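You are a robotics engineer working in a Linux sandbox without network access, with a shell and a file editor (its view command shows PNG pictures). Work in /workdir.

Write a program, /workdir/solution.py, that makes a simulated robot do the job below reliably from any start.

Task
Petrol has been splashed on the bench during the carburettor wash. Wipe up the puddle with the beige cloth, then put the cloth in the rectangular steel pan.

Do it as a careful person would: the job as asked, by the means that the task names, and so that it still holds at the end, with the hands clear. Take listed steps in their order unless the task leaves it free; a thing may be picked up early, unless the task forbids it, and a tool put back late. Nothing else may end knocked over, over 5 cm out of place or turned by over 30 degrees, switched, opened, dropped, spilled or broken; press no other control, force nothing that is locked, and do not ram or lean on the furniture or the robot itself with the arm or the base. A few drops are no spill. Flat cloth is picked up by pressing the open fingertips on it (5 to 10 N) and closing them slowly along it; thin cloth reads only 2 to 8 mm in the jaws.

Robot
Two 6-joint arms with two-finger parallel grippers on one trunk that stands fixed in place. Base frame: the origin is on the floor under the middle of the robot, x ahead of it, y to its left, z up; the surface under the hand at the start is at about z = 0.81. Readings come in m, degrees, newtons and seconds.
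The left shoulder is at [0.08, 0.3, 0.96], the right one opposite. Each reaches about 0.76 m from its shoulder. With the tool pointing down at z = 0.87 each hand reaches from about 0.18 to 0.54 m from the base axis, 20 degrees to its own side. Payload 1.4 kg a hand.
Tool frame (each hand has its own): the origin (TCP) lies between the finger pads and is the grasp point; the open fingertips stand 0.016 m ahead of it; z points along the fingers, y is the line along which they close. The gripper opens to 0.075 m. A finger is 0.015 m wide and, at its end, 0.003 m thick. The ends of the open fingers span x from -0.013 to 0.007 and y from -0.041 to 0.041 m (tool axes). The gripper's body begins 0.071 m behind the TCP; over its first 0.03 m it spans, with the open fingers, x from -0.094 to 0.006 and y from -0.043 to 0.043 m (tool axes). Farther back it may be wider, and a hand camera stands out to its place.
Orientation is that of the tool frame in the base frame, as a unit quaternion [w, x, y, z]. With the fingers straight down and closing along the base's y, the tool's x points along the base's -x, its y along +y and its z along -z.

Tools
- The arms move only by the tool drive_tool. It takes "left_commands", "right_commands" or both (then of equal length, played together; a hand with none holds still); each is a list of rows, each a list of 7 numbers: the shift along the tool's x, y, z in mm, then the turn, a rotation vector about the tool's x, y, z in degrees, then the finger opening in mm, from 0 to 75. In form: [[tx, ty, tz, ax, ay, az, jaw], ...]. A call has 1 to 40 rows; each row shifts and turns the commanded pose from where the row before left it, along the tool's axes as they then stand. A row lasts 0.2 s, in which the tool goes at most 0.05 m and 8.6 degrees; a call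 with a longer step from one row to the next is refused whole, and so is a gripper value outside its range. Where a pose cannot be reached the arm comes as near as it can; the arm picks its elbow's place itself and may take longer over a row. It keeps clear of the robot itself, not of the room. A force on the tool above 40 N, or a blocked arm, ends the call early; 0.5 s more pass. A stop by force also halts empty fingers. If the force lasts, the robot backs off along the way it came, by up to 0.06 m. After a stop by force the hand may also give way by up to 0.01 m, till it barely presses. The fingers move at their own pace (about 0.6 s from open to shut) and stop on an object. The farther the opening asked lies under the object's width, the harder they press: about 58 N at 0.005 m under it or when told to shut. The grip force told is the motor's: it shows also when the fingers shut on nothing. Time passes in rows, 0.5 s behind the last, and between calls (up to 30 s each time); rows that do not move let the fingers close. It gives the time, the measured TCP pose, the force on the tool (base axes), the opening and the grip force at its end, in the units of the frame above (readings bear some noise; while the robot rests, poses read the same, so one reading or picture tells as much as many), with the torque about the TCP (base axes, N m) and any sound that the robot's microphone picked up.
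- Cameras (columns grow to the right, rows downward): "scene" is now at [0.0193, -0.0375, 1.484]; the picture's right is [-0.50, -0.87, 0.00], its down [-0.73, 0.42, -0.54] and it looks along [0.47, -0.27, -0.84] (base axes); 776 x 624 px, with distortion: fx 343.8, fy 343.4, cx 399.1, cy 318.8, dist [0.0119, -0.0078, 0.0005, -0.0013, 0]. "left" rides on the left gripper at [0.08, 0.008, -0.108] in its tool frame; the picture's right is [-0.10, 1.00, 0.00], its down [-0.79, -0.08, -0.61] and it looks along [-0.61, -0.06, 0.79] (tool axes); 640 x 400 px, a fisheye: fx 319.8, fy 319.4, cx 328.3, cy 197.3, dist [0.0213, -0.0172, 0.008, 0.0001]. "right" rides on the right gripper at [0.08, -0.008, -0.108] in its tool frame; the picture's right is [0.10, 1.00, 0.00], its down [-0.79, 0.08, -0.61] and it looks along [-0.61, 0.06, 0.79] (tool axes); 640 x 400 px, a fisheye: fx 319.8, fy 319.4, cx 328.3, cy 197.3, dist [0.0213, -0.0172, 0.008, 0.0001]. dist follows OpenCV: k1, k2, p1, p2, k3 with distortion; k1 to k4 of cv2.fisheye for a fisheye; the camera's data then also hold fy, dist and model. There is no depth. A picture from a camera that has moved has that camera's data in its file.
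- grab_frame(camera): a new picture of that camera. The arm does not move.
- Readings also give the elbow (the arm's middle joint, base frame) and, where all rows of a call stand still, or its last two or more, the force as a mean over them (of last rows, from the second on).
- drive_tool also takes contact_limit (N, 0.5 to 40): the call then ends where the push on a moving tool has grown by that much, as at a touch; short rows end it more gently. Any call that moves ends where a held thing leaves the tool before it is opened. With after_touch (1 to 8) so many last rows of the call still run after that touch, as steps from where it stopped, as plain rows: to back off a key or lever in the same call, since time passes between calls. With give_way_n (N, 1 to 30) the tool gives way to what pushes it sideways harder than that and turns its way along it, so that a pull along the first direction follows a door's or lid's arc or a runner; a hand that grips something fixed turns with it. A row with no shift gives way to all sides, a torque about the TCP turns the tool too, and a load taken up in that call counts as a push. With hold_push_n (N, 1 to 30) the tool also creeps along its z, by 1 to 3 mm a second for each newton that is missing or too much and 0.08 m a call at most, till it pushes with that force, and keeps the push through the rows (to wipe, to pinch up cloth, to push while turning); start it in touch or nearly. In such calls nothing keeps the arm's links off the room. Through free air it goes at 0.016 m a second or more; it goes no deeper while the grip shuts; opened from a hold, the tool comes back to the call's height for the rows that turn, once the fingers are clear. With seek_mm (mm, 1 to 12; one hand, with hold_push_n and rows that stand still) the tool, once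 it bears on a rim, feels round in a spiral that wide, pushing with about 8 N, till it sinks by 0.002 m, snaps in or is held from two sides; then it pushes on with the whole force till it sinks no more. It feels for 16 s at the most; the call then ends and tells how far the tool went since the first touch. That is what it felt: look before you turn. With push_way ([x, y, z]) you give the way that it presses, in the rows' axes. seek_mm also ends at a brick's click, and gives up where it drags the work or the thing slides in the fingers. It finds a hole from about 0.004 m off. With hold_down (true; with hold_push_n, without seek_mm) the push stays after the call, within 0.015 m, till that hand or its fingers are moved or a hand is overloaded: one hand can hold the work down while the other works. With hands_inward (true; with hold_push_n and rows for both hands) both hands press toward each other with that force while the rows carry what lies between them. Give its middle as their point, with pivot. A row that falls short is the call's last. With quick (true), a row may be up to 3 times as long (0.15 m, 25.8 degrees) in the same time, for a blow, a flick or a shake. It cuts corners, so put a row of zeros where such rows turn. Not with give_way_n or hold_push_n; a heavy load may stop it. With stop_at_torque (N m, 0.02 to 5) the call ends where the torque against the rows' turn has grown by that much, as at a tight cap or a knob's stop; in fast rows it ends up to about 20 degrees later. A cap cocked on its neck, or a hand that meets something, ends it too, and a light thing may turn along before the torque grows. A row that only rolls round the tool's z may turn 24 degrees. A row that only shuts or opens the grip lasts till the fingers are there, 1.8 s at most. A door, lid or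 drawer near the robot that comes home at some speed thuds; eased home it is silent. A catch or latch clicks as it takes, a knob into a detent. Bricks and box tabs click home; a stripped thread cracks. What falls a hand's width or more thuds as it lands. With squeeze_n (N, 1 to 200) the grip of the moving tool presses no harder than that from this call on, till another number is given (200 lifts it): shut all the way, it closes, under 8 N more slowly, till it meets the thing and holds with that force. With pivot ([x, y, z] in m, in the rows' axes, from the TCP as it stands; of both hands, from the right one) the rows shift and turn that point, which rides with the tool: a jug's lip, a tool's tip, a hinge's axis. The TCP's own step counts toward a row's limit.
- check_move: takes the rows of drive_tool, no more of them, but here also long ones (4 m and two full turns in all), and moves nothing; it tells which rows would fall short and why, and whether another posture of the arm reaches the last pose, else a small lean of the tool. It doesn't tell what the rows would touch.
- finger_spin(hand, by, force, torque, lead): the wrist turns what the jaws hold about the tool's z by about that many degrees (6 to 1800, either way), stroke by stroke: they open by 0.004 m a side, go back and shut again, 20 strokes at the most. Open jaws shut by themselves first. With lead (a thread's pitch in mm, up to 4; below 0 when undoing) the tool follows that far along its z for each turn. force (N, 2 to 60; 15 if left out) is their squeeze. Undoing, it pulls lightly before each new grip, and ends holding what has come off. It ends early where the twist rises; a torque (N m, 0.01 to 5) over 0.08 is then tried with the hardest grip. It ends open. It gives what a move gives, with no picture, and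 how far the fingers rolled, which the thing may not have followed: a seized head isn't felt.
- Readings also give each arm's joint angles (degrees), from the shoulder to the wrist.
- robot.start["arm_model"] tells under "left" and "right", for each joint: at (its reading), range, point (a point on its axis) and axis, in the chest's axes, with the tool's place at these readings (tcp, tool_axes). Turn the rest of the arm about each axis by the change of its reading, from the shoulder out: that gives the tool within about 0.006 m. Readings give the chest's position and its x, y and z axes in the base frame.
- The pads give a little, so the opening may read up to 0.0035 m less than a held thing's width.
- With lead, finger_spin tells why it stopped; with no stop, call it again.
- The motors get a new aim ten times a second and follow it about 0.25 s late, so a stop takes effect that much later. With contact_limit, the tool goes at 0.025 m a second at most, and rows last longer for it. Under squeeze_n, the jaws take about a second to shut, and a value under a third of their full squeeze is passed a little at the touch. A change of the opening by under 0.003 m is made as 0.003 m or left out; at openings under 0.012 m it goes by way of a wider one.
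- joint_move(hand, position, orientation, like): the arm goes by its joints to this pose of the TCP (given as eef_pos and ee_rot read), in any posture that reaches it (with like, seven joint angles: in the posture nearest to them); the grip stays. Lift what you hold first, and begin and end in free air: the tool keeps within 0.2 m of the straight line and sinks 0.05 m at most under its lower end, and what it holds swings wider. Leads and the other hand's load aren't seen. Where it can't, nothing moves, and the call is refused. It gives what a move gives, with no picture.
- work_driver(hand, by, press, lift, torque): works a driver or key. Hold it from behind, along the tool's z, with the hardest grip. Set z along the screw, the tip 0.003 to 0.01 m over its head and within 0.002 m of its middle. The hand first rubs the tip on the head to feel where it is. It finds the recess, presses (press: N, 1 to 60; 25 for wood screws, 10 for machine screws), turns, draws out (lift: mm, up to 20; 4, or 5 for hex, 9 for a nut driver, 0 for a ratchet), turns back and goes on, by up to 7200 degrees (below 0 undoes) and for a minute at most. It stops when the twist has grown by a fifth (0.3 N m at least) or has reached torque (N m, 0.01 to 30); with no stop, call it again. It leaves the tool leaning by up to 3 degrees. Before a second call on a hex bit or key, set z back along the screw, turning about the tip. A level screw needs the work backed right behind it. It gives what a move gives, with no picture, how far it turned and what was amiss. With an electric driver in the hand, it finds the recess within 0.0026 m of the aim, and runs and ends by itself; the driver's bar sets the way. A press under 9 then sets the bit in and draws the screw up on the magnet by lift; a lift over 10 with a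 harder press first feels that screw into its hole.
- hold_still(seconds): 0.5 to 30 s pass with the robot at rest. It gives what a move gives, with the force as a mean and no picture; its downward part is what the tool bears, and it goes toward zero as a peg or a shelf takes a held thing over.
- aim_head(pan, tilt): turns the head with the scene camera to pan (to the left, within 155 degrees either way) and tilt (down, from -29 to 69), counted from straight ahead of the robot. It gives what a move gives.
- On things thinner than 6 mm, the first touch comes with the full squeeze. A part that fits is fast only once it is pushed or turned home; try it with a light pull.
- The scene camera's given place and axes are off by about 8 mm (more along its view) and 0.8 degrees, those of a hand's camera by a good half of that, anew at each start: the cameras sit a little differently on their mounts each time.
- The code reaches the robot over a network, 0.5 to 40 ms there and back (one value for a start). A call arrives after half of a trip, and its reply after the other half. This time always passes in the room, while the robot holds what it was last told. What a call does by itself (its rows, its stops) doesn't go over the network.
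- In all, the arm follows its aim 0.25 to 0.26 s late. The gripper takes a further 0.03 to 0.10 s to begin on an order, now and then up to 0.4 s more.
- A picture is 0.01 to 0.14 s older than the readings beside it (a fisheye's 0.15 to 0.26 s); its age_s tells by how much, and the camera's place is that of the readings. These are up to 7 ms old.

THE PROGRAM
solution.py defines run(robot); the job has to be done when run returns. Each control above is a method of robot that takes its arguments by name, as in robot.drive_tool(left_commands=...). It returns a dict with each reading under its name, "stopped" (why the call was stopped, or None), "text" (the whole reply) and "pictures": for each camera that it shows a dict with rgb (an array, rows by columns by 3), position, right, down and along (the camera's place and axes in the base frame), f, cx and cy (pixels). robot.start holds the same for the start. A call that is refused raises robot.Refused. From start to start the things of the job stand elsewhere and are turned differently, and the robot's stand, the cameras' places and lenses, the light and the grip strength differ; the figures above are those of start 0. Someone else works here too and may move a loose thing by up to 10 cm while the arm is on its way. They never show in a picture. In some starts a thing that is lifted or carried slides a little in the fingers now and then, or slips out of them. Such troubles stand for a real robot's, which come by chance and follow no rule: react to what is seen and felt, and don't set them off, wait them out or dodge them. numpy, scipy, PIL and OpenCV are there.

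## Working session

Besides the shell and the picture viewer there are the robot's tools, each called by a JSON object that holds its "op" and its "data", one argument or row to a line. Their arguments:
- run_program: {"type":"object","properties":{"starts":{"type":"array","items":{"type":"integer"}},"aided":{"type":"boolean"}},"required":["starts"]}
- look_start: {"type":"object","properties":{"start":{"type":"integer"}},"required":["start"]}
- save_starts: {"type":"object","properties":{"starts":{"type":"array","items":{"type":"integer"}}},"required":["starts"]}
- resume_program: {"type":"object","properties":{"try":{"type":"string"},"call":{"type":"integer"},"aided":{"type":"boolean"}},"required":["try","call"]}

Start 0 reads:
time: 0.0
left_eef_pos: [0.3032, 0.3021, 0.8893]
left_ee_rot: [-0.004, 0.0, 1.0, 0.003]
left_force: [-0.5, 0.2, -0.3]
left_ft_torque: [0.01, 0.0, 0.03]
left_gripper_width: 0.0751
left_finger_force: 0.1
left_joint angles: [-0.3, 7.6, 0.0, 117.7, 55.2, 90.3, -0.2]
left_elbow: [0.115, 0.3, 1.222]
right_eef_pos: [0.3978, -0.2978, 0.8845]
right_ee_rot: [0.002, -0.005, 1.0, 0.004]
right_force: [0.1, -0.2, -0.4]
right_ft_torque: [0.0, -0.01, -0.01]
right_gripper_width: 0.0751
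right_finger_force: 0.2
right_joint angles: [0.3, 26.8, 0.0, 93.3, 59.8, 89.6, -0.3]
right_elbow: [0.199, -0.2989, 1.1959]
chest position: [0.0002, 0.0001, 0.9601]
chest axes: [[1.0, 0.0, 0.0], [0.0, 1.0, 0.0], [0.0, 0.0, 1.0]]
head pan, tilt: [-29.9, 57.3]
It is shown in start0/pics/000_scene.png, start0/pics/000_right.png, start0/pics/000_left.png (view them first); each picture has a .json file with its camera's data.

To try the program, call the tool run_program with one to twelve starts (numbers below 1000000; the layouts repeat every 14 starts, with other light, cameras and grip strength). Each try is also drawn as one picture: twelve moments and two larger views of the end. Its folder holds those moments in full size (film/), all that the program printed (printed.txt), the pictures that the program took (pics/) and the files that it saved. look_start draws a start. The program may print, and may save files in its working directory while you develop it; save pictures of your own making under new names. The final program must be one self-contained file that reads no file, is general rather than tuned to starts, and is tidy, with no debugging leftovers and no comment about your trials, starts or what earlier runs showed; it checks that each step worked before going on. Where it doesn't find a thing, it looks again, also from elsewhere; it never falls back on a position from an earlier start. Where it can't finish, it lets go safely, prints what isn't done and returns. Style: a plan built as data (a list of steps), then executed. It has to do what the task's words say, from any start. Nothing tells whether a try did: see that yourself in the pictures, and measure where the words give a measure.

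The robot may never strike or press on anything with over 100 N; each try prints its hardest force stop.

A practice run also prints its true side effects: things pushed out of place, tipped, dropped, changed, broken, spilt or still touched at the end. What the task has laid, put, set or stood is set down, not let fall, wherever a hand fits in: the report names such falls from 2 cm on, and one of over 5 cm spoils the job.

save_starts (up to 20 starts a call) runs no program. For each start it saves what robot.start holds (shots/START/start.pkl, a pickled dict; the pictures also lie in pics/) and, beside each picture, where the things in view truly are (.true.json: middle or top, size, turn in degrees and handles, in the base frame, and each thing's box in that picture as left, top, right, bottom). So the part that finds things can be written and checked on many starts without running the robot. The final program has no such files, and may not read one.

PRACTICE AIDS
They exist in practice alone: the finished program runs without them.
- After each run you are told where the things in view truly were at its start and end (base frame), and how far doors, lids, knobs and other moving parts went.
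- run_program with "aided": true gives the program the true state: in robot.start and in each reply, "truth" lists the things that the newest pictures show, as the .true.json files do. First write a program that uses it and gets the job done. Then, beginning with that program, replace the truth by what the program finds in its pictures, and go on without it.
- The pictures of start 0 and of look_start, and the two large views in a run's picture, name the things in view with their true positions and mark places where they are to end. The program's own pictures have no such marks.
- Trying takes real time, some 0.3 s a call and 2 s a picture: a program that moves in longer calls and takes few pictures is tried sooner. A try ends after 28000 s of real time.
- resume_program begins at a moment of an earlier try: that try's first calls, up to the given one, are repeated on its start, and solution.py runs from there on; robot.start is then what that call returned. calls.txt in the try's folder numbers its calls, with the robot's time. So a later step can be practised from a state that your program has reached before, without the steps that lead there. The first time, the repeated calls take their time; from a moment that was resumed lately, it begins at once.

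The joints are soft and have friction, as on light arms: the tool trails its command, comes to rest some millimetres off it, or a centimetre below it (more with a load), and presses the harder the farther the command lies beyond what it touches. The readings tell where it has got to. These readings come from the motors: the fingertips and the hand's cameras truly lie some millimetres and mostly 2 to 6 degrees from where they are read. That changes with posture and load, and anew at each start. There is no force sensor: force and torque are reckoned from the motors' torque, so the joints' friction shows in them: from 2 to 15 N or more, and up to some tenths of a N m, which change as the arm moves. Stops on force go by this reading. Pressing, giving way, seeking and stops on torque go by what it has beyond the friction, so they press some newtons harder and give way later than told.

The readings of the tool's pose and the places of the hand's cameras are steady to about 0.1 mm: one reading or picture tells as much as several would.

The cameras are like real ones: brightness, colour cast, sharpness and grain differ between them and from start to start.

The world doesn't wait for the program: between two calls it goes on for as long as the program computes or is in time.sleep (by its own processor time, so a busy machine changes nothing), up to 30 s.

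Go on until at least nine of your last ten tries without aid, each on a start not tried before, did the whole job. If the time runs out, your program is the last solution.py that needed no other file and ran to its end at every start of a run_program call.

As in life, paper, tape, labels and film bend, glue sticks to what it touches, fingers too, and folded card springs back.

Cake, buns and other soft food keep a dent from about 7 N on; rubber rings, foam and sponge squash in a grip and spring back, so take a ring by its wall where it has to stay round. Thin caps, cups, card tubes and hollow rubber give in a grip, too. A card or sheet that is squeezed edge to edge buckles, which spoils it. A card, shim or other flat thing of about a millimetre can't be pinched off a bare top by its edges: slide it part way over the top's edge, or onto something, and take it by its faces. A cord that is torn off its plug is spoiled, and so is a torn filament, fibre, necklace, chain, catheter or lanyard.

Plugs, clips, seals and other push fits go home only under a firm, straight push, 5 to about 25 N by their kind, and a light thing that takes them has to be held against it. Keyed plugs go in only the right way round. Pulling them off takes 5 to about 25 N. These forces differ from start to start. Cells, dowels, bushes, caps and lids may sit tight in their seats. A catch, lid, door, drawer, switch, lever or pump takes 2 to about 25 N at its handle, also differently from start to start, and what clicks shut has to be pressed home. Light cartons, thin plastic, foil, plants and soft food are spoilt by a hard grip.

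```bash
cd /workdir; ls -laR . | head -50; cat start0/pics/*.json; nproc; free -g; python3 -c "import cv2, scipy, numpy; print(cv2.__version__, scipy.__version__, numpy.__version__)"
```

```text
.:
total 16
drwxr-xr-x  4 agent agent 4096 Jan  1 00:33 .
drwxr-xr-x 22 root  root  4096 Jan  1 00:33 ..
drwxr-xr-x  2 agent agent 4096 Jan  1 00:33 pics
drwxr-xr-x  3 agent agent 4096 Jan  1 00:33 start0

./pics:
total 8
drwxr-xr-x 2 agent agent 4096 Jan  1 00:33 .
drwxr-xr-x 4 agent agent 4096 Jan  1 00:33 ..

./start0:
total 12
drwxr-xr-x 3 agent agent 4096 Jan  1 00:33 .
drwxr-xr-x 4 agent agent 4096 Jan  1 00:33 ..
drwxr-xr-x 2 agent agent 4096 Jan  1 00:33 pics

./start0/pics:
total 1336
drwxr-xr-x 2 agent agent   4096 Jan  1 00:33 .
drwxr-xr-x 3 agent agent   4096 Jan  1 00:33 ..
-rw-r--r-- 1 agent agent    274 Jan  1  1970 000_left.json
-rw-r--r-- 1 agent agent 328293 Jan  1  1970 000_left.png
-rw-r--r-- 1 agent agent    272 Jan  1  1970 000_right.json
-rw-r--r-- 1 agent agent 309040 Jan  1  1970 000_right.png
-rw-r--r-- 1 agent agent    278 Jan  1  1970 000_scene.json
-rw-r--r-- 1 agent agent 703331 Jan  1  1970 000_scene.png
{"position": [0.2237, 0.3093, 0.9981], "right": [0.0966, 0.9953, 0.0043], "down": [0.7931, -0.0796, 0.6039], "along": [0.6014, -0.0549, -0.7971], "f": 319.8, "cx": 328.3, "cy": 197.3, "fy": 319.4, "dist": [0.0213, -0.0172, 0.008, 0.0001], "model": "fisheye", "age_s": 0.181}{"position": [0.3185, -0.307, 0.9928], "right": [-0.1075, 0.9942, 0.0059], "down": [0.7848, 0.0812, 0.6144], "along": [0.6104, 0.0707, -0.789], "f": 319.8, "cx": 328.3, "cy": 197.3, "fy": 319.4, "dist": [0.0213, -0.0172, 0.008, 0.0001], "model": "fisheye", "age_s": 0.225}{"position": [0.0193, -0.0375, 1.484], "right": [-0.4982, -0.8671, 0.0], "down": [-0.7296, 0.4192, -0.5403], "along":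 [0.4685, -0.2692, -0.8415], "f": 343.8, "cx": 399.1, "cy": 318.8, "fy": 343.4, "dist": [0.0119, -0.0078, 0.0005, -0.0013, 0], "model": "radial", "age_s": 0.106}2
               total        used        free      shared  buff/cache   available
Mem:               3           0           3           0           0           3
Swap:              0           0           0
4.12.0 1.16.1 2.3.5
```

View /workdir/start0/pics/000_scene.png

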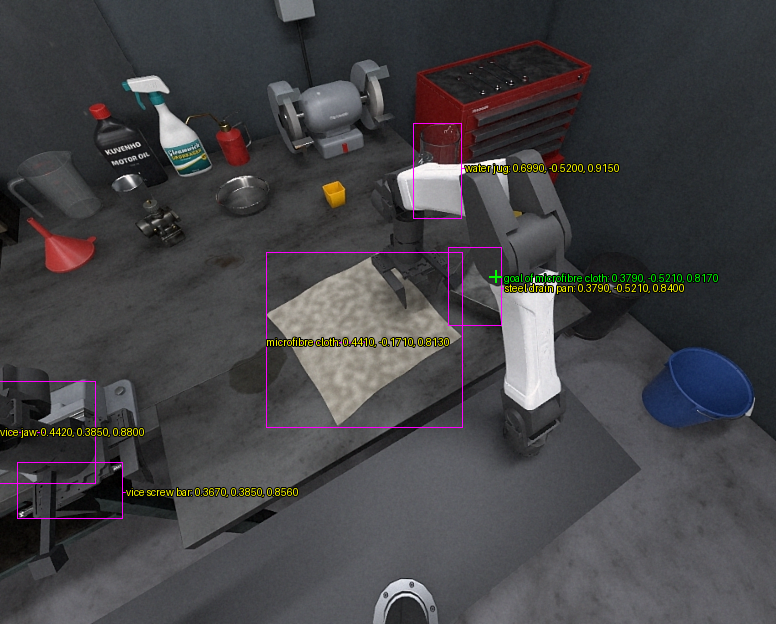

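View /workdir/start0/pics/000_right.png

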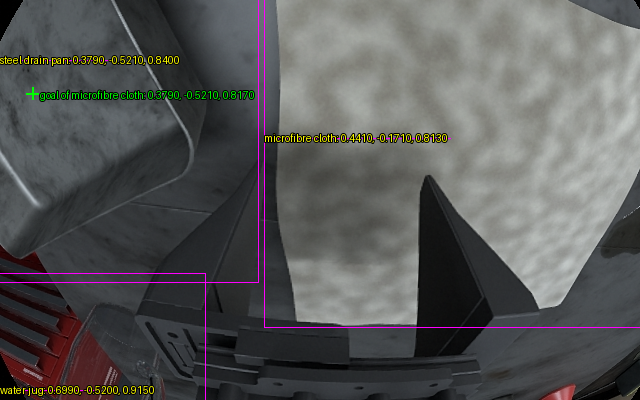

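View /workdir/start0/pics/000_left.png

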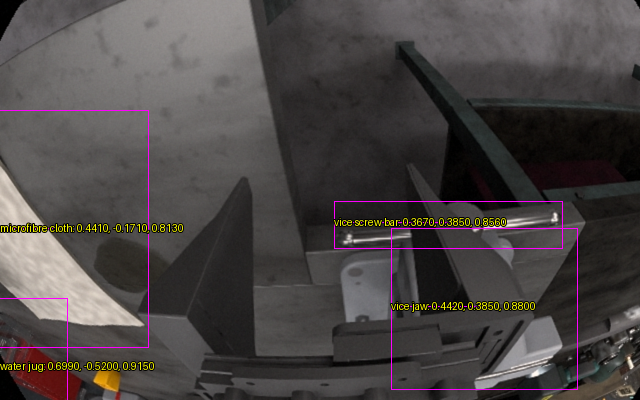

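{"op": "save_starts", "data": {
  "starts": [0,1,2,3,4,5,6,7,8,9,10,11,12,13,14,15,16,17,18,19]
}}

```text
shots/0: start.pkl, pics/000_scene.true.json, pics/000_right.true.json, pics/000_left.true.json
shots/1: start.pkl, pics/000_scene.true.json, pics/000_right.true.json, pics/000_left.true.json
shots/2: start.pkl, pics/000_scene.true.json, pics/000_right.true.json, pics/000_left.true.json
shots/3: start.pkl, pics/000_scene.true.json, pics/000_right.true.json, pics/000_left.true.json
shots/4: start.pkl, pics/000_scene.true.json, pics/000_right.true.json, pics/000_left.true.json
shots/5: start.pkl, pics/000_scene.true.json, pics/000_right.true.json, pics/000_left.true.json
shots/6: start.pkl, pics/000_scene.true.json, pics/000_right.true.json, pics/000_left.true.json
shots/7: start.pkl, pics/000_scene.true.json, pics/000_right.true.json, pics/000_left.true.json
shots/8: start.pkl, pics/000_scene.true.json, pics/000_right.true.json, pics/000_left.true.json
start 9: the simulator could not run this start; take another
shots/10: start.pkl, pics/000_scene.true.json, pics/000_right.true.json, pics/000_left.true.json
shots/11: start.pkl, pics/000_scene.true.json, pics/000_right.true.json, pics/000_left.true.json
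shots/12: start.pkl, pics/000_scene.true.json, pics/000_right.true.json, pics/000_left.true.json
shots/13: start.pkl, pics/000_scene.true.json, pics/000_right.true.json, pics/000_left.true.json
shots/14: start.pkl, pics/000_scene.true.json, pics/000_right.true.json, pics/000_left.true.json
shots/15: start.pkl, pics/000_scene.true.json, pics/000_right.true.json, pics/000_left.true.json
shots/16: start.pkl, pics/000_scene.true.json, pics/000_right.true.json, pics/000_left.true.json
shots/17: start.pkl, pics/000_scene.true.json, pics/000_right.true.json, pics/000_left.true.json
shots/18: start.pkl, pics/000_scene.true.json, pics/000_right.true.json, pics/000_left.true.json
shots/19: start.pkl, pics/000_scene.true.json, pics/000_right.true.json, pics/000_left.true.json
```

```bash
cd /workdir; ls -R shots/0; cat shots/0/pics/000_scene.true.json; echo; python3 -c "
import pickle
d=pickle.load(open('shots/0/start.pkl','rb'))
for k,v in d.items():
    if k=='pictures':
        for c,p in v.items():
            print(c,{kk:(vv if kk!='rgb' else vv.shape) for kk,vv in p.items()})
    else: print(k,':',v)
"
```

```text
shots/0:
pics
start.pkl

shots/0/pics:
000_left.json
000_left.png
000_left.true.json
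000_right.json
000_right.png
000_right.true.json
000_scene.json
000_scene.png
000_scene.true.json
{"time_s": 0.0, "things": [{"name": "microfibre cloth", "centre": [0.441, -0.171, 0.813], "corners": [[0.617, -0.31, 0.817], [0.575, 0.01, 0.813], [0.254, -0.026, 0.816], [0.296, -0.347, 0.813]], "top_z": 0.817, "own_corners": [[0.254, -0.026, 0.816], [0.296, -0.347, 0.813], [0.617, -0.31, 0.817], [0.575, 0.01, 0.813]], "lies_open": 1.0, "box": [266, 252, 462, 427]}, {"name": "steel drain pan", "centre": [0.379, -0.521, 0.84], "size": [0.26, 0.19, 0.06], "yaw": -61.0, "tilt": 0, "foot_top_z": [0.81, 0.87], "box": [448, 247, 501, 325]}, {"name": "vice screw bar", "centre": [0.367, 0.385, 0.856], "handles": [[0.365, 0.385, 0.856]], "moves": "turns", "axis": [-1.0, 0.0, 0.0], "pivot": [0.383, 0.385, 0.856], "now": 0.0, "shut_open": [0.0, 200.0], "box": [17, 462, 122, 518]}, {"name": "vice jaw", "centre": [0.442, 0.385, 0.88], "moves": "slides", "axis": [-1.0, 0.0, 0.0], "now": 0.0, "shut_open": [0.0, 0.08], "box": [-8, 381, 95, 483]}, {"name": "water jug", "centre": [0.699, -0.52, 0.915], "size": [0.175, 0.119, 0.21], "yaw": 110.0, "tilt": 0, "foot_top_z": [0.81, 1.02], "handles": [[0.671, -0.445, 0.944]], "box": [413, 123, 461, 218]}]}
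stopped : None
text : time: 0.0
left_eef_pos: [0.3032, 0.3021, 0.8893]
left_ee_rot: [-0.004, 0.0, 1.0, 0.003]
left_force: [-0.5, 0.2, -0.3]
left_ft_torque: [0.01, 0.0, 0.03]
left_gripper_width: 0.0751
left_finger_force: 0.1
left_joint angles: [-0.3, 7.6, 0.0, 117.7, 55.2, 90.3, -0.2]
left_elbow: [0.115, 0.3, 1.222]
right_eef_pos: [0.3978, -0.2978, 0.8845]
right_ee_rot: [0.002, -0.005, 1.0, 0.004]
right_force: [0.1, -0.2, -0.4]
right_ft_torque: [0.0, -0.01, -0.01]
right_gripper_width: 0.0751
right_finger_force: 0.2
right_joint angles: [0.3, 26.8, 0.0, 93.3, 59.8, 89.6, -0.3]
right_elbow: [0.199, -0.2989, 1.1959]
chest position: [0.0002, 0.0001, 0.9601]
chest axes: [[1.0, 0.0, 0.0], [0.0, 1.0, 0.0], [0.0, 0.0, 1.0]]
head pan, tilt: [-29.9, 57.3]
time : 0.0
left_eef_pos : [0.3032, 0.3021, 0.8893]
left_ee_rot : [-0.004, 0.0, 1.0, 0.003]
left_force : [-0.5, 0.2, -0.3]
left_ft_torque : [0.01, 0.0, 0.03]
left_gripper_width : 0.0751
left_finger_force : 0.1
left_joint angles : [-0.3, 7.6, 0.0, 117.7, 55.2, 90.3, -0.2]
left_elbow : [0.115, 0.3, 1.222]
right_eef_pos : [0.3978, -0.2978, 0.8845]
right_ee_rot : [0.002, -0.005, 1.0, 0.004]
right_force : [0.1, -0.2, -0.4]
right_ft_torque : [0.0, -0.01, -0.01]
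right_gripper_width : 0.0751
right_finger_force : 0.2
right_joint angles : [0.3, 26.8, 0.0, 93.3, 59.8, 89.6, -0.3]
right_elbow : [0.199, -0.2989, 1.1959]
chest position : [0.0002, 0.0001, 0.9601]
chest axes : [[1.0, 0.0, 0.0], [0.0, 1.0, 0.0], [0.0, 0.0, 1.0]]
head pan, tilt : [-29.9, 57.3]
scene {'position': array([ 0.0193, -0.0375,  1.484 ]), 'right': array([-0.4982, -0.8671,  0.    ]), 'down': array([-0.7296,  0.4192, -0.5403]), 'along': array([ 0.4685, -0.2692, -0.8415]), 'f': 343.8, 'cx': 399.1, 'cy': 318.8, 'fy': 343.4, 'dist': array([ 0.0119, -0.0078,  0.0005, -0.0013,  0.    ]), 'model': 'radial', 'age_s': 0.106, 'rgb': (624, 776, 3)}
right {'position': array([ 0.3185, -0.307 ,  0.9928]), 'right': array([-0.1075,  0.9942,  0.0059]), 'down': array([0.7848, 0.0812, 0.6144]), 'along': array([ 0.6104,  0.0707, -0.789 ]), 'f': 319.8, 'cx': 328.3, 'cy': 197.3, 'fy': 319.4, 'dist': array([ 0.0213, -0.0172,  0.008 ,  0.0001]), 'model': 'fisheye', 'age_s': 0.225, 'rgb': (400, 640, 3)}
left {'position': array([0.2237, 0.3093, 0.9981]), 'right': array([0.0966, 0.9953, 0.0043]), 'down': array([ 0.7931, -0.0796,  0.6039]), 'along': array([ 0.6014, -0.0549, -0.7971]), 'f': 319.8, 'cx': 328.3, 'cy': 197.3, 'fy': 319.4, 'dist': array([ 0.0213, -0.0172,  0.008 ,  0.0001]), 'model': 'fisheye', 'age_s': 0.181, 'rgb': (400, 640, 3)}
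arm_model : {'left': {'at': [-0.28, 7.6, 0.0, 117.69, 55.24, 90.33, -0.24], 'range': [[-148.0, 173.0], [-88.0, 118.0], [0.0, 0.0], [2.0, 175.0], [-88.0, 88.0], [2.0, 178.0], [-118.0, 118.0]], 'point': [[0.06, 0.3, -0.0409], [0.08, 0.3001, 0.0], [0.08, 0.3001, 0.0], [0.1149, 0.3002, 0.2617], [0.3496, 0.3014, 0.1691], [0.3884, 0.3016, 0.0948], [0.3486, 0.3016, 0.0598]], 'axis': [[0.0, 0.0, -1.0], [-0.0049, 1.0, 0.0], [0.0, 0.0, 0.0], [-0.0049, 1.0, 0.0], [-0.0049, 1.0, 0.0], [0.9999, 0.0049, -0.0092], [0.0092, -0.0056, 0.9999]], 'slides': [False, False, False, False, False, False, False], 'tcp': [0.3033, 0.3023, -0.0708], 'tool_axes': [[-1.0, -0.0007, 0.0092], [-0.0007, 1.0, 0.0057], [-0.0092, 0.0056, -0.9999]]}, 'right': {'at': [0.26, 26.79, 0.0, 93.26, 59.78, 89.63, -0.33], 'range': [[-148.0, 173.0], [-88.0, 118.0], [0.0, 0.0], [2.0, 175.0], [-88.0, 88.0], [2.0, 178.0], [-118.0, 118.0]], 'point': [[0.06, -0.3, -0.0409], [0.08, -0.2999, 0.0], [0.08, -0.2999, 0.0], [0.199, -0.2993, 0.2357], [0.4411, -0.2982, 0.1649], [0.4808, -0.2981, 0.091], [0.4414, -0.298, 0.0556]], 'axis': [[0.0, 0.0, 1.0], [-0.0046, 1.0, 0.0], [0.0, 0.0, 0.0], [-0.0046, 1.0, 0.0], [-0.0046, 1.0, 0.0], [-1.0, -0.0046, -0.0029], [0.0029, 0.0064, -1.0]], 'slides': [False, False, False, False, False, False, False], 'tcp': [0.3978, -0.2976, -0.0755], 'tool_axes': [[-0.9999, -0.0103, -0.0029], [-0.0104, 0.9999, 0.0064], [0.0029, 0.0064, -1.0]]}}
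```

```bash
cd /workdir; python3 -c "
import pickle,json,glob,os
for s in range(20):
    if not os.path.exists(f'shots/{s}/start.pkl'): continue
    d=pickle.load(open(f'shots/{s}/start.pkl','rb'))
    print(s,'L',d['left_eef_pos'],'R',d['right_eef_pos'],[ (k,v) for k,v in d.items() if 'head' in k], d['pictures']['scene']['position'])
    seen={}
    for c in ['scene','left','right']:
        t=json.load(open(f'shots/{s}/pics/000_{c}.true.json'))
        things=t if isinstance(t,list) else t.get('things',t)
        for x in things:
            seen[x['name']]={k:v for k,v in x.items() if k not in('name','box')}
    for k,v in seen.items(): print('    ',k,v)
"
```

```text
0 L [0.3032, 0.3021, 0.8893] R [0.3978, -0.2978, 0.8845] [('head pan, tilt', [-29.9, 57.3])] [ 0.0193 -0.0375  1.484 ]
     microfibre cloth {'centre': [0.441, -0.171, 0.813], 'corners': [[0.617, -0.31, 0.817], [0.575, 0.01, 0.813], [0.254, -0.026, 0.816], [0.296, -0.347, 0.813]], 'top_z': 0.817, 'own_corners': [[0.254, -0.026, 0.816], [0.296, -0.347, 0.813], [0.617, -0.31, 0.817], [0.575, 0.01, 0.813]], 'lies_open': 1.0}
     steel drain pan {'centre': [0.379, -0.521, 0.84], 'size': [0.26, 0.19, 0.06], 'yaw': -61.0, 'tilt': 0, 'foot_top_z': [0.81, 0.87]}
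     vice screw bar {'centre': [0.367, 0.385, 0.856], 'handles': [[0.365, 0.385, 0.856]], 'moves': 'turns', 'axis': [-1.0, 0.0, 0.0], 'pivot': [0.383, 0.385, 0.856], 'now': 0.0, 'shut_open': [0.0, 200.0]}
     vice jaw {'centre': [0.442, 0.385, 0.88], 'moves': 'slides', 'axis': [-1.0, 0.0, 0.0], 'now': 0.0, 'shut_open': [0.0, 0.08]}
     water jug {'centre': [0.699, -0.52, 0.915], 'size': [0.175, 0.119, 0.21], 'yaw': 110.0, 'tilt': 0, 'foot_top_z': [0.81, 1.02], 'handles': [[0.671, -0.445, 0.944]]}
1 L [0.3069, 0.3003, 0.8851] R [0.3974, -0.2976, 0.8842] [('head pan, tilt', [-26.1, 68.6])] [ 0.0078 -0.0264  1.4706]
     microfibre cloth {'centre': [0.441, -0.171, 0.813], 'corners': [[0.617, -0.31, 0.817], [0.575, 0.01, 0.813], [0.254, -0.026, 0.816], [0.296, -0.347, 0.813]], 'top_z': 0.817, 'own_corners': [[0.254, -0.026, 0.816], [0.296, -0.347, 0.813], [0.617, -0.31, 0.817], [0.575, 0.01, 0.813]], 'lies_open': 1.0}
     steel drain pan {'centre': [0.368, -0.529, 0.84], 'size': [0.26, 0.19, 0.06], 'yaw': 127.0, 'tilt': 0, 'foot_top_z': [0.81, 0.87]}
     vice screw bar {'centre': [0.367, 0.385, 0.856], 'handles': [[0.365, 0.385, 0.856]], 'moves': 'turns', 'axis': [-1.0, 0.0, 0.0], 'pivot': [0.383, 0.385, 0.856], 'now': 0.0, 'shut_open': [0.0, 200.0]}
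     vice jaw {'centre': [0.442, 0.385, 0.88], 'moves': 'slides', 'axis': [-1.0, 0.0, 0.0], 'now': 0.0, 'shut_open': [0.0, 0.08]}
     water jug {'centre': [0.685, -0.52, 0.915], 'size': [0.175, 0.119, 0.21], 'yaw': 110.0, 'tilt': 0, 'foot_top_z': [0.81, 1.02], 'handles': [[0.657, -0.445, 0.944]]}
2 L [0.3967, 0.2988, 0.8862] R [0.3971, -0.2983, 0.8855] [('head pan, tilt', [-31.3, 57.4])] [ 0.0183 -0.0391  1.4839]
     microfibre cloth {'centre': [0.441, -0.121, 0.813], 'corners': [[0.617, -0.26, 0.817], [0.575, 0.06, 0.813], [0.254, 0.024, 0.816], [0.296, -0.297, 0.813]], 'top_z': 0.817, 'own_corners': [[0.254, 0.024, 0.816], [0.296, -0.297, 0.813], [0.617, -0.26, 0.817], [0.575, 0.06, 0.813]], 'lies_open': 1.0}
     steel drain pan {'centre': [0.383, -0.46, 0.84], 'size': [0.26, 0.19, 0.06], 'yaw': 145.0, 'tilt': 0, 'foot_top_z': [0.81, 0.87]}
     vice screw bar {'centre': [0.367, 0.435, 0.856], 'handles': [[0.365, 0.435, 0.856]], 'moves': 'turns', 'axis': [-1.0, 0.0, 0.0], 'pivot': [0.383, 0.435, 0.856], 'now': 0.0, 'shut_open': [0.0, 200.0]}
     vice jaw {'centre': [0.442, 0.435, 0.88], 'moves': 'slides', 'axis': [-1.0, 0.0, 0.0], 'now': 0.0, 'shut_open': [0.0, 0.08]}
     water jug {'centre': [0.758, -0.47, 0.915], 'size': [0.175, 0.119, 0.21], 'yaw': 110.0, 'tilt': 0, 'foot_top_z': [0.81, 1.02], 'handles': [[0.73, -0.395, 0.944]]}
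3 L [0.3062, 0.2999, 0.8849] R [0.3972, -0.3003, 0.8844] [('head pan, tilt', [-37.3, 55.1])] [ 0.0161 -0.0473  1.4869]
     microfibre cloth {'centre': [0.441, -0.171, 0.813], 'corners': [[0.617, -0.31, 0.817], [0.575, 0.01, 0.813], [0.254, -0.026, 0.816], [0.296, -0.347, 0.813]], 'top_z': 0.817, 'own_corners': [[0.254, -0.026, 0.816], [0.296, -0.347, 0.813], [0.617, -0.31, 0.817], [0.575, 0.01, 0.813]], 'lies_open': 1.0}
     steel drain pan {'centre': [0.382, -0.535, 0.84], 'size': [0.26, 0.19, 0.06], 'yaw': 178.0, 'tilt': 0, 'foot_top_z': [0.81, 0.87]}
     vice screw bar {'centre': [0.367, 0.385, 0.856], 'handles': [[0.365, 0.385, 0.856]], 'moves': 'turns', 'axis': [-1.0, 0.0, 0.0], 'pivot': [0.383, 0.385, 0.856], 'now': 0.0, 'shut_open': [0.0, 200.0]}
     vice jaw {'centre': [0.442, 0.385, 0.88], 'moves': 'slides', 'axis': [-1.0, 0.0, 0.0], 'now': 0.0, 'shut_open': [0.0, 0.08]}
     water jug {'centre': [0.744, -0.52, 0.915], 'size': [0.175, 0.119, 0.21], 'yaw': 110.0, 'tilt': 0, 'foot_top_z': [0.81, 1.02], 'handles': [[0.716, -0.445, 0.944]]}
4 L [0.3071, 0.3004, 0.8849] R [0.3982, -0.2988, 0.8843] [('head pan, tilt', [-35.3, 68.6])] [ 0.0029 -0.0347  1.4706]
     microfibre cloth {'centre': [0.441, -0.171, 0.813], 'corners': [[0.617, -0.31, 0.817], [0.575, 0.01, 0.813], [0.254, -0.026, 0.816], [0.296, -0.347, 0.813]], 'top_z': 0.817, 'own_corners': [[0.254, -0.026, 0.816], [0.296, -0.347, 0.813], [0.617, -0.31, 0.817], [0.575, 0.01, 0.813]], 'lies_open': 1.0}
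     steel drain pan {'centre': [0.293, -0.527, 0.84], 'size': [0.26, 0.19, 0.06], 'yaw': 80.0, 'tilt': 0, 'foot_top_z': [0.81, 0.87]}
     vice screw bar {'centre': [0.367, 0.385, 0.856], 'handles': [[0.365, 0.385, 0.856]], 'moves': 'turns', 'axis': [-1.0, 0.0, 0.0], 'pivot': [0.383, 0.385, 0.856], 'now': 0.0, 'shut_open': [0.0, 200.0]}
     vice jaw {'centre': [0.442, 0.385, 0.88], 'moves': 'slides', 'axis': [-1.0, 0.0, 0.0], 'now': 0.0, 'shut_open': [0.0, 0.08]}
     water jug {'centre': [0.545, -0.52, 0.915], 'size': [0.175, 0.119, 0.21], 'yaw': 110.0, 'tilt': 0, 'foot_top_z': [0.81, 1.02], 'handles': [[0.517, -0.445, 0.944]]}
     yellow fuse tub {'centre': [0.714, -0.3, 0.835], 'size': [0.052, 0.05, 0.05], 'yaw': -90.0, 'tilt': 0, 'foot_top_z': [0.81, 0.86]}
5 L [0.3051, 0.3024, 0.8844] R [0.3964, -0.2979, 0.884] [('head pan, tilt', [-41.3, 61.8])] [ 0.0062 -0.0459  1.4783]
     microfibre cloth {'centre': [0.441, -0.171, 0.813], 'corners': [[0.617, -0.31, 0.817], [0.575, 0.01, 0.813], [0.254, -0.026, 0.816], [0.296, -0.347, 0.813]], 'top_z': 0.817, 'own_corners': [[0.254, -0.026, 0.816], [0.296, -0.347, 0.813], [0.617, -0.31, 0.817], [0.575, 0.01, 0.813]], 'lies_open': 1.0}
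     steel drain pan {'centre': [0.313, -0.48, 0.84], 'size': [0.26, 0.19, 0.06], 'yaw': 0.0, 'tilt': 0, 'foot_top_z': [0.81, 0.87]}
     vice screw bar {'centre': [0.367, 0.385, 0.856], 'handles': [[0.365, 0.385, 0.856]], 'moves': 'turns', 'axis': [-1.0, 0.0, 0.0], 'pivot': [0.383, 0.385, 0.856], 'now': 0.0, 'shut_open': [0.0, 200.0]}
     vice jaw {'centre': [0.442, 0.385, 0.88], 'moves': 'slides', 'axis': [-1.0, 0.0, 0.0], 'now': 0.0, 'shut_open': [0.0, 0.08]}
     water jug {'centre': [0.553, -0.52, 0.915], 'size': [0.175, 0.119, 0.21], 'yaw': 110.0, 'tilt': 0, 'foot_top_z': [0.81, 1.02], 'handles': [[0.525, -0.445, 0.944]]}
     yellow fuse tub {'centre': [0.723, -0.3, 0.835], 'size': [0.052, 0.05, 0.05], 'yaw': -90.0, 'tilt': 0, 'foot_top_z': [0.81, 0.86]}
6 L [0.3078, 0.2986, 0.8852] R [0.3983, -0.2979, 0.8842] [('head pan, tilt', [-28.4, 52.0])] [ 0.0257 -0.0388  1.4911]
     microfibre cloth {'centre': [0.441, -0.171, 0.813], 'corners': [[0.617, -0.31, 0.817], [0.575, 0.01, 0.813], [0.254, -0.026, 0.816], [0.296, -0.347, 0.813]], 'top_z': 0.817, 'own_corners': [[0.254, -0.026, 0.816], [0.296, -0.347, 0.813], [0.617, -0.31, 0.817], [0.575, 0.01, 0.813]], 'lies_open': 1.0}
     steel drain pan {'centre': [0.327, -0.532, 0.84], 'size': [0.26, 0.19, 0.06], 'yaw': 144.0, 'tilt': 0, 'foot_top_z': [0.81, 0.87]}
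     vice screw bar {'centre': [0.367, 0.385, 0.856], 'handles': [[0.365, 0.385, 0.856]], 'moves': 'turns', 'axis': [-1.0, 0.0, 0.0], 'pivot': [0.383, 0.385, 0.856], 'now': 0.0, 'shut_open': [0.0, 200.0]}
     vice jaw {'centre': [0.442, 0.385, 0.88], 'moves': 'slides', 'axis': [-1.0, 0.0, 0.0], 'now': 0.0, 'shut_open': [0.0, 0.08]}
     water jug {'centre': [0.6, -0.567, 0.915], 'size': [0.175, 0.119, 0.21], 'yaw': 110.0, 'tilt': 0, 'foot_top_z': [0.81, 1.02], 'handles': [[0.572, -0.492, 0.944]]}
     yellow fuse tub {'centre': [0.77, -0.347, 0.835], 'size': [0.052, 0.05, 0.05], 'yaw': -90.0, 'tilt': 0, 'foot_top_z': [0.81, 0.86]}
7 L [0.3063, 0.3004, 0.8846] R [0.3963, -0.298, 0.884] [('head pan, tilt', [-29.2, 60.5])] [ 0.0163 -0.0348  1.4799]
     microfibre cloth {'centre': [0.441, -0.171, 0.813], 'corners': [[0.617, -0.31, 0.817], [0.575, 0.01, 0.813], [0.254, -0.026, 0.816], [0.296, -0.347, 0.813]], 'top_z': 0.817, 'own_corners': [[0.254, -0.026, 0.816], [0.296, -0.347, 0.813], [0.617, -0.31, 0.817], [0.575, 0.01, 0.813]], 'lies_open': 1.0}
     steel drain pan {'centre': [0.353, -0.5, 0.84], 'size': [0.26, 0.19, 0.06], 'yaw': 9.0, 'tilt': 0, 'foot_top_z': [0.81, 0.87]}
     vice screw bar {'centre': [0.367, 0.385, 0.856], 'handles': [[0.365, 0.385, 0.856]], 'moves': 'turns', 'axis': [-1.0, 0.0, 0.0], 'pivot': [0.383, 0.385, 0.856], 'now': 0.0, 'shut_open': [0.0, 200.0]}
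     vice jaw {'centre': [0.442, 0.385, 0.88], 'moves': 'slides', 'axis': [-1.0, 0.0, 0.0], 'now': 0.0, 'shut_open': [0.0, 0.08]}
     water jug {'centre': [0.6, -0.568, 0.915], 'size': [0.175, 0.119, 0.21], 'yaw': 110.0, 'tilt': 0, 'foot_top_z': [0.81, 1.02], 'handles': [[0.572, -0.493, 0.944]]}
     yellow fuse tub {'centre': [0.77, -0.349, 0.835], 'size': [0.052, 0.05, 0.05], 'yaw': -90.0, 'tilt': 0, 'foot_top_z': [0.81, 0.86]}
8 L [0.3973, 0.3001, 0.8857] R [0.3971, -0.2976, 0.8849] [('head pan, tilt', [-28.5, 62.5])] [ 0.0144 -0.0326  1.4774]
     microfibre cloth {'centre': [0.441, -0.121, 0.813], 'corners': [[0.617, -0.26, 0.817], [0.575, 0.06, 0.813], [0.254, 0.024, 0.816], [0.296, -0.297, 0.813]], 'top_z': 0.817, 'own_corners': [[0.254, 0.024, 0.816], [0.296, -0.297, 0.813], [0.617, -0.26, 0.817], [0.575, 0.06, 0.813]], 'lies_open': 1.0}
     steel drain pan {'centre': [0.344, -0.482, 0.84], 'size': [0.26, 0.19, 0.06], 'yaw': 84.0, 'tilt': 0, 'foot_top_z': [0.81, 0.87]}
     vice screw bar {'centre': [0.367, 0.435, 0.856], 'handles': [[0.365, 0.435, 0.856]], 'moves': 'turns', 'axis': [-1.0, 0.0, 0.0], 'pivot': [0.383, 0.435, 0.856], 'now': 0.0, 'shut_open': [0.0, 200.0]}
     vice jaw {'centre': [0.442, 0.435, 0.88], 'moves': 'slides', 'axis': [-1.0, 0.0, 0.0], 'now': 0.0, 'shut_open': [0.0, 0.08]}
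     water jug {'centre': [0.551, -0.47, 0.915], 'size': [0.175, 0.119, 0.21], 'yaw': 110.0, 'tilt': 0, 'foot_top_z': [0.81, 1.02], 'handles': [[0.523, -0.395, 0.944]]}
     yellow fuse tub {'centre': [0.721, -0.25, 0.835], 'size': [0.052, 0.05, 0.05], 'yaw': -90.0, 'tilt': 0, 'foot_top_z': [0.81, 0.86]}
10 L [0.3096, 0.2998, 0.8867] R [0.3992, -0.2975, 0.876] [('head pan, tilt', [-26.7, 68.8])] [ 0.0074 -0.0268  1.4704]
     microfibre cloth {'centre': [0.441, -0.171, 0.813], 'corners': [[0.617, -0.31, 0.817], [0.575, 0.01, 0.813], [0.254, -0.026, 0.816], [0.296, -0.347, 0.813]], 'top_z': 0.817, 'own_corners': [[0.254, -0.026, 0.816], [0.296, -0.347, 0.813], [0.617, -0.31, 0.817], [0.575, 0.01, 0.813]], 'lies_open': 1.0}
     steel drain pan {'centre': [0.32, -0.489, 0.84], 'size': [0.26, 0.19, 0.06], 'yaw': 95.0, 'tilt': 0, 'foot_top_z': [0.81, 0.87]}
     vice screw bar {'centre': [0.367, 0.385, 0.856], 'handles': [[0.365, 0.385, 0.856]], 'moves': 'turns', 'axis': [-1.0, 0.0, 0.0], 'pivot': [0.383, 0.385, 0.856], 'now': 0.0, 'shut_open': [0.0, 200.0]}
     vice jaw {'centre': [0.442, 0.385, 0.88], 'moves': 'slides', 'axis': [-1.0, 0.0, 0.0], 'now': 0.0, 'shut_open': [0.0, 0.08]}
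     water jug {'centre': [0.541, -0.52, 0.915], 'size': [0.175, 0.119, 0.21], 'yaw': 110.0, 'tilt': 0, 'foot_top_z': [0.81, 1.02], 'handles': [[0.513, -0.445, 0.944]]}
     yellow fuse tub {'centre': [0.711, -0.3, 0.835], 'size': [0.052, 0.05, 0.05], 'yaw': -90.0, 'tilt': 0, 'foot_top_z': [0.81, 0.86]}
11 L [0.3067, 0.3004, 0.8849] R [0.3979, -0.297, 0.8834] [('head pan, tilt', [-35.2, 57.5])] [ 0.0153 -0.0433  1.4837]
     microfibre cloth {'centre': [0.441, -0.171, 0.813], 'corners': [[0.617, -0.31, 0.817], [0.575, 0.01, 0.813], [0.254, -0.026, 0.816], [0.296, -0.347, 0.813]], 'top_z': 0.817, 'own_corners': [[0.254, -0.026, 0.816], [0.296, -0.347, 0.813], [0.617, -0.31, 0.817], [0.575, 0.01, 0.813]], 'lies_open': 1.0}
     steel drain pan {'centre': [0.371, -0.503, 0.84], 'size': [0.26, 0.19, 0.06], 'yaw': 16.0, 'tilt': 0, 'foot_top_z': [0.81, 0.87]}
     vice screw bar {'centre': [0.367, 0.385, 0.856], 'handles': [[0.365, 0.385, 0.856]], 'moves': 'turns', 'axis': [-1.0, 0.0, 0.0], 'pivot': [0.383, 0.385, 0.856], 'now': 0.0, 'shut_open': [0.0, 200.0]}
     vice jaw {'centre': [0.442, 0.385, 0.88], 'moves': 'slides', 'axis': [-1.0, 0.0, 0.0], 'now': 0.0, 'shut_open': [0.0, 0.08]}
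     water jug {'centre': [0.649, -0.52, 0.915], 'size': [0.175, 0.119, 0.21], 'yaw': 110.0, 'tilt': 0, 'foot_top_z': [0.81, 1.02], 'handles': [[0.621, -0.445, 0.944]]}
     yellow fuse tub {'centre': [0.819, -0.3, 0.835], 'size': [0.052, 0.05, 0.05], 'yaw': -90.0, 'tilt': 0, 'foot_top_z': [0.81, 0.86]}
12 L [0.3051, 0.3003, 0.8845] R [0.3984, -0.2987, 0.8845] [('head pan, tilt', [-35.0, 62.6])] [ 0.0101 -0.0393  1.4774]
     microfibre cloth {'centre': [0.441, -0.171, 0.813], 'corners': [[0.617, -0.31, 0.817], [0.575, 0.01, 0.813], [0.254, -0.026, 0.816], [0.296, -0.347, 0.813]], 'top_z': 0.817, 'own_corners': [[0.254, -0.026, 0.816], [0.296, -0.347, 0.813], [0.617, -0.31, 0.817], [0.575, 0.01, 0.813]], 'lies_open': 1.0}
     steel drain pan {'centre': [0.381, -0.532, 0.84], 'size': [0.26, 0.19, 0.06], 'yaw': 2.0, 'tilt': 0, 'foot_top_z': [0.81, 0.87]}
     vice screw bar {'centre': [0.367, 0.385, 0.856], 'handles': [[0.365, 0.385, 0.856]], 'moves': 'turns', 'axis': [-1.0, 0.0, 0.0], 'pivot': [0.383, 0.385, 0.856], 'now': 0.0, 'shut_open': [0.0, 200.0]}
     vice jaw {'centre': [0.442, 0.385, 0.88], 'moves': 'slides', 'axis': [-1.0, 0.0, 0.0], 'now': 0.0, 'shut_open': [0.0, 0.08]}
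     water jug {'centre': [0.751, -0.52, 0.915], 'size': [0.175, 0.119, 0.21], 'yaw': 110.0, 'tilt': 0, 'foot_top_z': [0.81, 1.02], 'handles': [[0.723, -0.445, 0.944]]}
13 L [0.3055, 0.2999, 0.8851] R [0.3985, -0.2974, 0.8845] [('head pan, tilt', [-19.0, 55.5])] [ 0.0273 -0.0252  1.4863]
     microfibre cloth {'centre': [0.441, -0.171, 0.813], 'corners': [[0.617, -0.31, 0.817], [0.575, 0.01, 0.813], [0.254, -0.026, 0.816], [0.296, -0.347, 0.813]], 'top_z': 0.817, 'own_corners': [[0.254, -0.026, 0.816], [0.296, -0.347, 0.813], [0.617, -0.31, 0.817], [0.575, 0.01, 0.813]], 'lies_open': 1.0}
     steel drain pan {'centre': [0.327, -0.505, 0.84], 'size': [0.26, 0.19, 0.06], 'yaw': 74.0, 'tilt': 0, 'foot_top_z': [0.81, 0.87]}
     vice screw bar {'centre': [0.367, 0.385, 0.856], 'handles': [[0.365, 0.385, 0.856]], 'moves': 'turns', 'axis': [-1.0, 0.0, 0.0], 'pivot': [0.383, 0.385, 0.856], 'now': 0.0, 'shut_open': [0.0, 200.0]}
     vice jaw {'centre': [0.442, 0.385, 0.88], 'moves': 'slides', 'axis': [-1.0, 0.0, 0.0], 'now': 0.0, 'shut_open': [0.0, 0.08]}
     water jug {'centre': [0.6, -0.576, 0.915], 'size': [0.175, 0.119, 0.21], 'yaw': 110.0, 'tilt': 0, 'foot_top_z': [0.81, 1.02], 'handles': [[0.572, -0.501, 0.944]]}
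     yellow fuse tub {'centre': [0.77, -0.357, 0.835], 'size': [0.052, 0.05, 0.05], 'yaw': -90.0, 'tilt': 0, 'foot_top_z': [0.81, 0.86]}
14 L [0.3035, 0.3005, 0.8895] R [0.3977, -0.2977, 0.8844] [('head pan, tilt', [-20.0, 62.3])] [ 0.0187 -0.0235  1.4776]
     microfibre cloth {'centre': [0.441, -0.171, 0.813], 'corners': [[0.617, -0.31, 0.817], [0.575, 0.01, 0.813], [0.254, -0.026, 0.816], [0.296, -0.347, 0.813]], 'top_z': 0.817, 'own_corners': [[0.254, -0.026, 0.816], [0.296, -0.347, 0.813], [0.617, -0.31, 0.817], [0.575, 0.01, 0.813]], 'lies_open': 1.0}
     steel drain pan {'centre': [0.379, -0.521, 0.84], 'size': [0.26, 0.19, 0.06], 'yaw': -61.0, 'tilt': 0, 'foot_top_z': [0.81, 0.87]}
     vice screw bar {'centre': [0.367, 0.385, 0.856], 'handles': [[0.365, 0.385, 0.856]], 'moves': 'turns', 'axis': [-1.0, 0.0, 0.0], 'pivot': [0.383, 0.385, 0.856], 'now': 0.0, 'shut_open': [0.0, 200.0]}
     vice jaw {'centre': [0.442, 0.385, 0.88], 'moves': 'slides', 'axis': [-1.0, 0.0, 0.0], 'now': 0.0, 'shut_open': [0.0, 0.08]}
     water jug {'centre': [0.699, -0.52, 0.915], 'size': [0.175, 0.119, 0.21], 'yaw': 110.0, 'tilt': 0, 'foot_top_z': [0.81, 1.02], 'handles': [[0.671, -0.445, 0.944]]}
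15 L [0.3067, 0.3004, 0.8848] R [0.3973, -0.2976, 0.8842] [('head pan, tilt', [-21.2, 55.6])] [ 0.0261 -0.028   1.4862]
     microfibre cloth {'centre': [0.441, -0.171, 0.813], 'corners': [[0.617, -0.31, 0.817], [0.575, 0.01, 0.813], [0.254, -0.026, 0.816], [0.296, -0.347, 0.813]], 'top_z': 0.817, 'own_corners': [[0.254, -0.026, 0.816], [0.296, -0.347, 0.813], [0.617, -0.31, 0.817], [0.575, 0.01, 0.813]], 'lies_open': 1.0}
     steel drain pan {'centre': [0.368, -0.529, 0.84], 'size': [0.26, 0.19, 0.06], 'yaw': 127.0, 'tilt': 0, 'foot_top_z': [0.81, 0.87]}
     vice screw bar {'centre': [0.367, 0.385, 0.856], 'handles': [[0.365, 0.385, 0.856]], 'moves': 'turns', 'axis': [-1.0, 0.0, 0.0], 'pivot': [0.383, 0.385, 0.856], 'now': 0.0, 'shut_open': [0.0, 200.0]}
     vice jaw {'centre': [0.442, 0.385, 0.88], 'moves': 'slides', 'axis': [-1.0, 0.0, 0.0], 'now': 0.0, 'shut_open': [0.0, 0.08]}
     water jug {'centre': [0.685, -0.52, 0.915], 'size': [0.175, 0.119, 0.21], 'yaw': 110.0, 'tilt': 0, 'foot_top_z': [0.81, 1.02], 'handles': [[0.657, -0.445, 0.944]]}
16 L [0.3968, 0.2987, 0.8863] R [0.3973, -0.2982, 0.8854] [('head pan, tilt', [-31.2, 58.0])] [ 0.0177 -0.0386  1.4831]
     microfibre cloth {'centre': [0.441, -0.121, 0.813], 'corners': [[0.617, -0.26, 0.817], [0.575, 0.06, 0.813], [0.254, 0.024, 0.816], [0.296, -0.297, 0.813]], 'top_z': 0.817, 'own_corners': [[0.254, 0.024, 0.816], [0.296, -0.297, 0.813], [0.617, -0.26, 0.817], [0.575, 0.06, 0.813]], 'lies_open': 1.0}
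     steel drain pan {'centre': [0.383, -0.46, 0.84], 'size': [0.26, 0.19, 0.06], 'yaw': 145.0, 'tilt': 0, 'foot_top_z': [0.81, 0.87]}
     vice screw bar {'centre': [0.367, 0.435, 0.856], 'handles': [[0.365, 0.435, 0.856]], 'moves': 'turns', 'axis': [-1.0, 0.0, 0.0], 'pivot': [0.383, 0.435, 0.856], 'now': 0.0, 'shut_open': [0.0, 200.0]}
     vice jaw {'centre': [0.442, 0.435, 0.88], 'moves': 'slides', 'axis': [-1.0, 0.0, 0.0], 'now': 0.0, 'shut_open': [0.0, 0.08]}
     water jug {'centre': [0.758, -0.47, 0.915], 'size': [0.175, 0.119, 0.21], 'yaw': 110.0, 'tilt': 0, 'foot_top_z': [0.81, 1.02], 'handles': [[0.73, -0.395, 0.944]]}
17 L [0.3065, 0.2999, 0.8846] R [0.3972, -0.3006, 0.8843] [('head pan, tilt', [-36.0, 55.9])] [ 0.0164 -0.0453  1.4858]
     microfibre cloth {'centre': [0.441, -0.171, 0.813], 'corners': [[0.617, -0.31, 0.817], [0.575, 0.01, 0.813], [0.254, -0.026, 0.816], [0.296, -0.347, 0.813]], 'top_z': 0.817, 'own_corners': [[0.254, -0.026, 0.816], [0.296, -0.347, 0.813], [0.617, -0.31, 0.817], [0.575, 0.01, 0.813]], 'lies_open': 1.0}
     steel drain pan {'centre': [0.382, -0.535, 0.84], 'size': [0.26, 0.19, 0.06], 'yaw': 178.0, 'tilt': 0, 'foot_top_z': [0.81, 0.87]}
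     vice screw bar {'centre': [0.367, 0.385, 0.856], 'handles': [[0.365, 0.385, 0.856]], 'moves': 'turns', 'axis': [-1.0, 0.0, 0.0], 'pivot': [0.383, 0.385, 0.856], 'now': 0.0, 'shut_open': [0.0, 200.0]}
     vice jaw {'centre': [0.442, 0.385, 0.88], 'moves': 'slides', 'axis': [-1.0, 0.0, 0.0], 'now': 0.0, 'shut_open': [0.0, 0.08]}
     water jug {'centre': [0.744, -0.52, 0.915], 'size': [0.175, 0.119, 0.21], 'yaw': 110.0, 'tilt': 0, 'foot_top_z': [0.81, 1.02], 'handles': [[0.716, -0.445, 0.944]]}
18 L [0.3072, 0.3003, 0.885] R [0.3983, -0.2986, 0.8842] [('head pan, tilt', [-32.3, 59.9])] [ 0.0149 -0.0385  1.4806]
     microfibre cloth {'centre': [0.441, -0.171, 0.813], 'corners': [[0.617, -0.31, 0.817], [0.575, 0.01, 0.813], [0.254, -0.026, 0.816], [0.296, -0.347, 0.813]], 'top_z': 0.817, 'own_corners': [[0.254, -0.026, 0.816], [0.296, -0.347, 0.813], [0.617, -0.31, 0.817], [0.575, 0.01, 0.813]], 'lies_open': 1.0}
     steel drain pan {'centre': [0.293, -0.527, 0.84], 'size': [0.26, 0.19, 0.06], 'yaw': 80.0, 'tilt': 0, 'foot_top_z': [0.81, 0.87]}
     vice screw bar {'centre': [0.367, 0.385, 0.856], 'handles': [[0.365, 0.385, 0.856]], 'moves': 'turns', 'axis': [-1.0, 0.0, 0.0], 'pivot': [0.383, 0.385, 0.856], 'now': 0.0, 'shut_open': [0.0, 200.0]}
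     vice jaw {'centre': [0.442, 0.385, 0.88], 'moves': 'slides', 'axis': [-1.0, 0.0, 0.0], 'now': 0.0, 'shut_open': [0.0, 0.08]}
     water jug {'centre': [0.545, -0.52, 0.915], 'size': [0.175, 0.119, 0.21], 'yaw': 110.0, 'tilt': 0, 'foot_top_z': [0.81, 1.02], 'handles': [[0.517, -0.445, 0.944]]}
     yellow fuse tub {'centre': [0.714, -0.3, 0.835], 'size': [0.052, 0.05, 0.05], 'yaw': -90.0, 'tilt': 0, 'foot_top_z': [0.81, 0.86]}
19 L [0.3055, 0.3025, 0.8846] R [0.3964, -0.2979, 0.8842] [('head pan, tilt', [-26.3, 68.3])] [ 0.0081 -0.0268  1.4709]
     microfibre cloth {'centre': [0.441, -0.171, 0.813], 'corners': [[0.617, -0.31, 0.817], [0.575, 0.01, 0.813], [0.254, -0.026, 0.816], [0.296, -0.347, 0.813]], 'top_z': 0.817, 'own_corners': [[0.254, -0.026, 0.816], [0.296, -0.347, 0.813], [0.617, -0.31, 0.817], [0.575, 0.01, 0.813]], 'lies_open': 1.0}
     steel drain pan {'centre': [0.313, -0.48, 0.84], 'size': [0.26, 0.19, 0.06], 'yaw': 0.0, 'tilt': 0, 'foot_top_z': [0.81, 0.87]}
     vice screw bar {'centre': [0.367, 0.385, 0.856], 'handles': [[0.365, 0.385, 0.856]], 'moves': 'turns', 'axis': [-1.0, 0.0, 0.0], 'pivot': [0.383, 0.385, 0.856], 'now': 0.0, 'shut_open': [0.0, 200.0]}
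     vice jaw {'centre': [0.442, 0.385, 0.88], 'moves': 'slides', 'axis': [-1.0, 0.0, 0.0], 'now': 0.0, 'shut_open': [0.0, 0.08]}
     water jug {'centre': [0.553, -0.52, 0.915], 'size': [0.175, 0.119, 0.21], 'yaw': 110.0, 'tilt': 0, 'foot_top_z': [0.81, 1.02], 'handles': [[0.525, -0.445, 0.944]]}
     yellow fuse tub {'centre': [0.723, -0.3, 0.835], 'size': [0.052, 0.05, 0.05], 'yaw': -90.0, 'tilt': 0, 'foot_top_z': [0.81, 0.86]}
```

```bash
cd /workdir; mkdir -p viz; cat > mont.py <<'E'
import sys,cv2,numpy as np
def montage(ims,cols,out,scale=1.0,labels=None):
    ims=[cv2.resize(i,None,fx=scale,fy=scale,interpolation=cv2.INTER_AREA) if scale!=1 else i.copy() for i in ims]
    ims=[cv2.cvtColor(i,cv2.COLOR_GRAY2BGR) if i.ndim==2 else i for i in ims]
    h=max(i.shape[0] for i in ims);w=max(i.shape[1] for i in ims)
    rows=(len(ims)+cols-1)//cols
    M=np.zeros((rows*h,cols*w,3),np.uint8)
    for k,i in enumerate(ims):
        if labels: cv2.putText(i,str(labels[k]),(4,16),0,0.55,(0,255,255),1)
        M[k//cols*h:k//cols*h+i.shape[0],k%cols*w:k%cols*w+i.shape[1]]=i
    cv2.imwrite(out,M)
if __name__=='__main__':
    out,cols,scale=sys.argv[1],int(sys.argv[2]),float(sys.argv[3])
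    fs=sys.argv[4:]
    montage([cv2.imread(f) for f in fs],cols,out,scale,[ '/'.join(f.split('/')[-3:]).replace('pics/','') for f in fs])
E
python3 mont.py viz/a.png 2 1 shots/{1,2,3,4}/pics/000_scene.png; python3 mont.py viz/b.png 2 1 shots/{5,6,7,8}/pics/000_scene.png; python3 mont.py viz/c.png 2 1 shots/{10,11,12,13}/pics/000_scene.png;  python3 mont.py viz/d.png 2 1 shots/{14,15,16,17}/pics/000_scene.png
```

```text
(no output)
```

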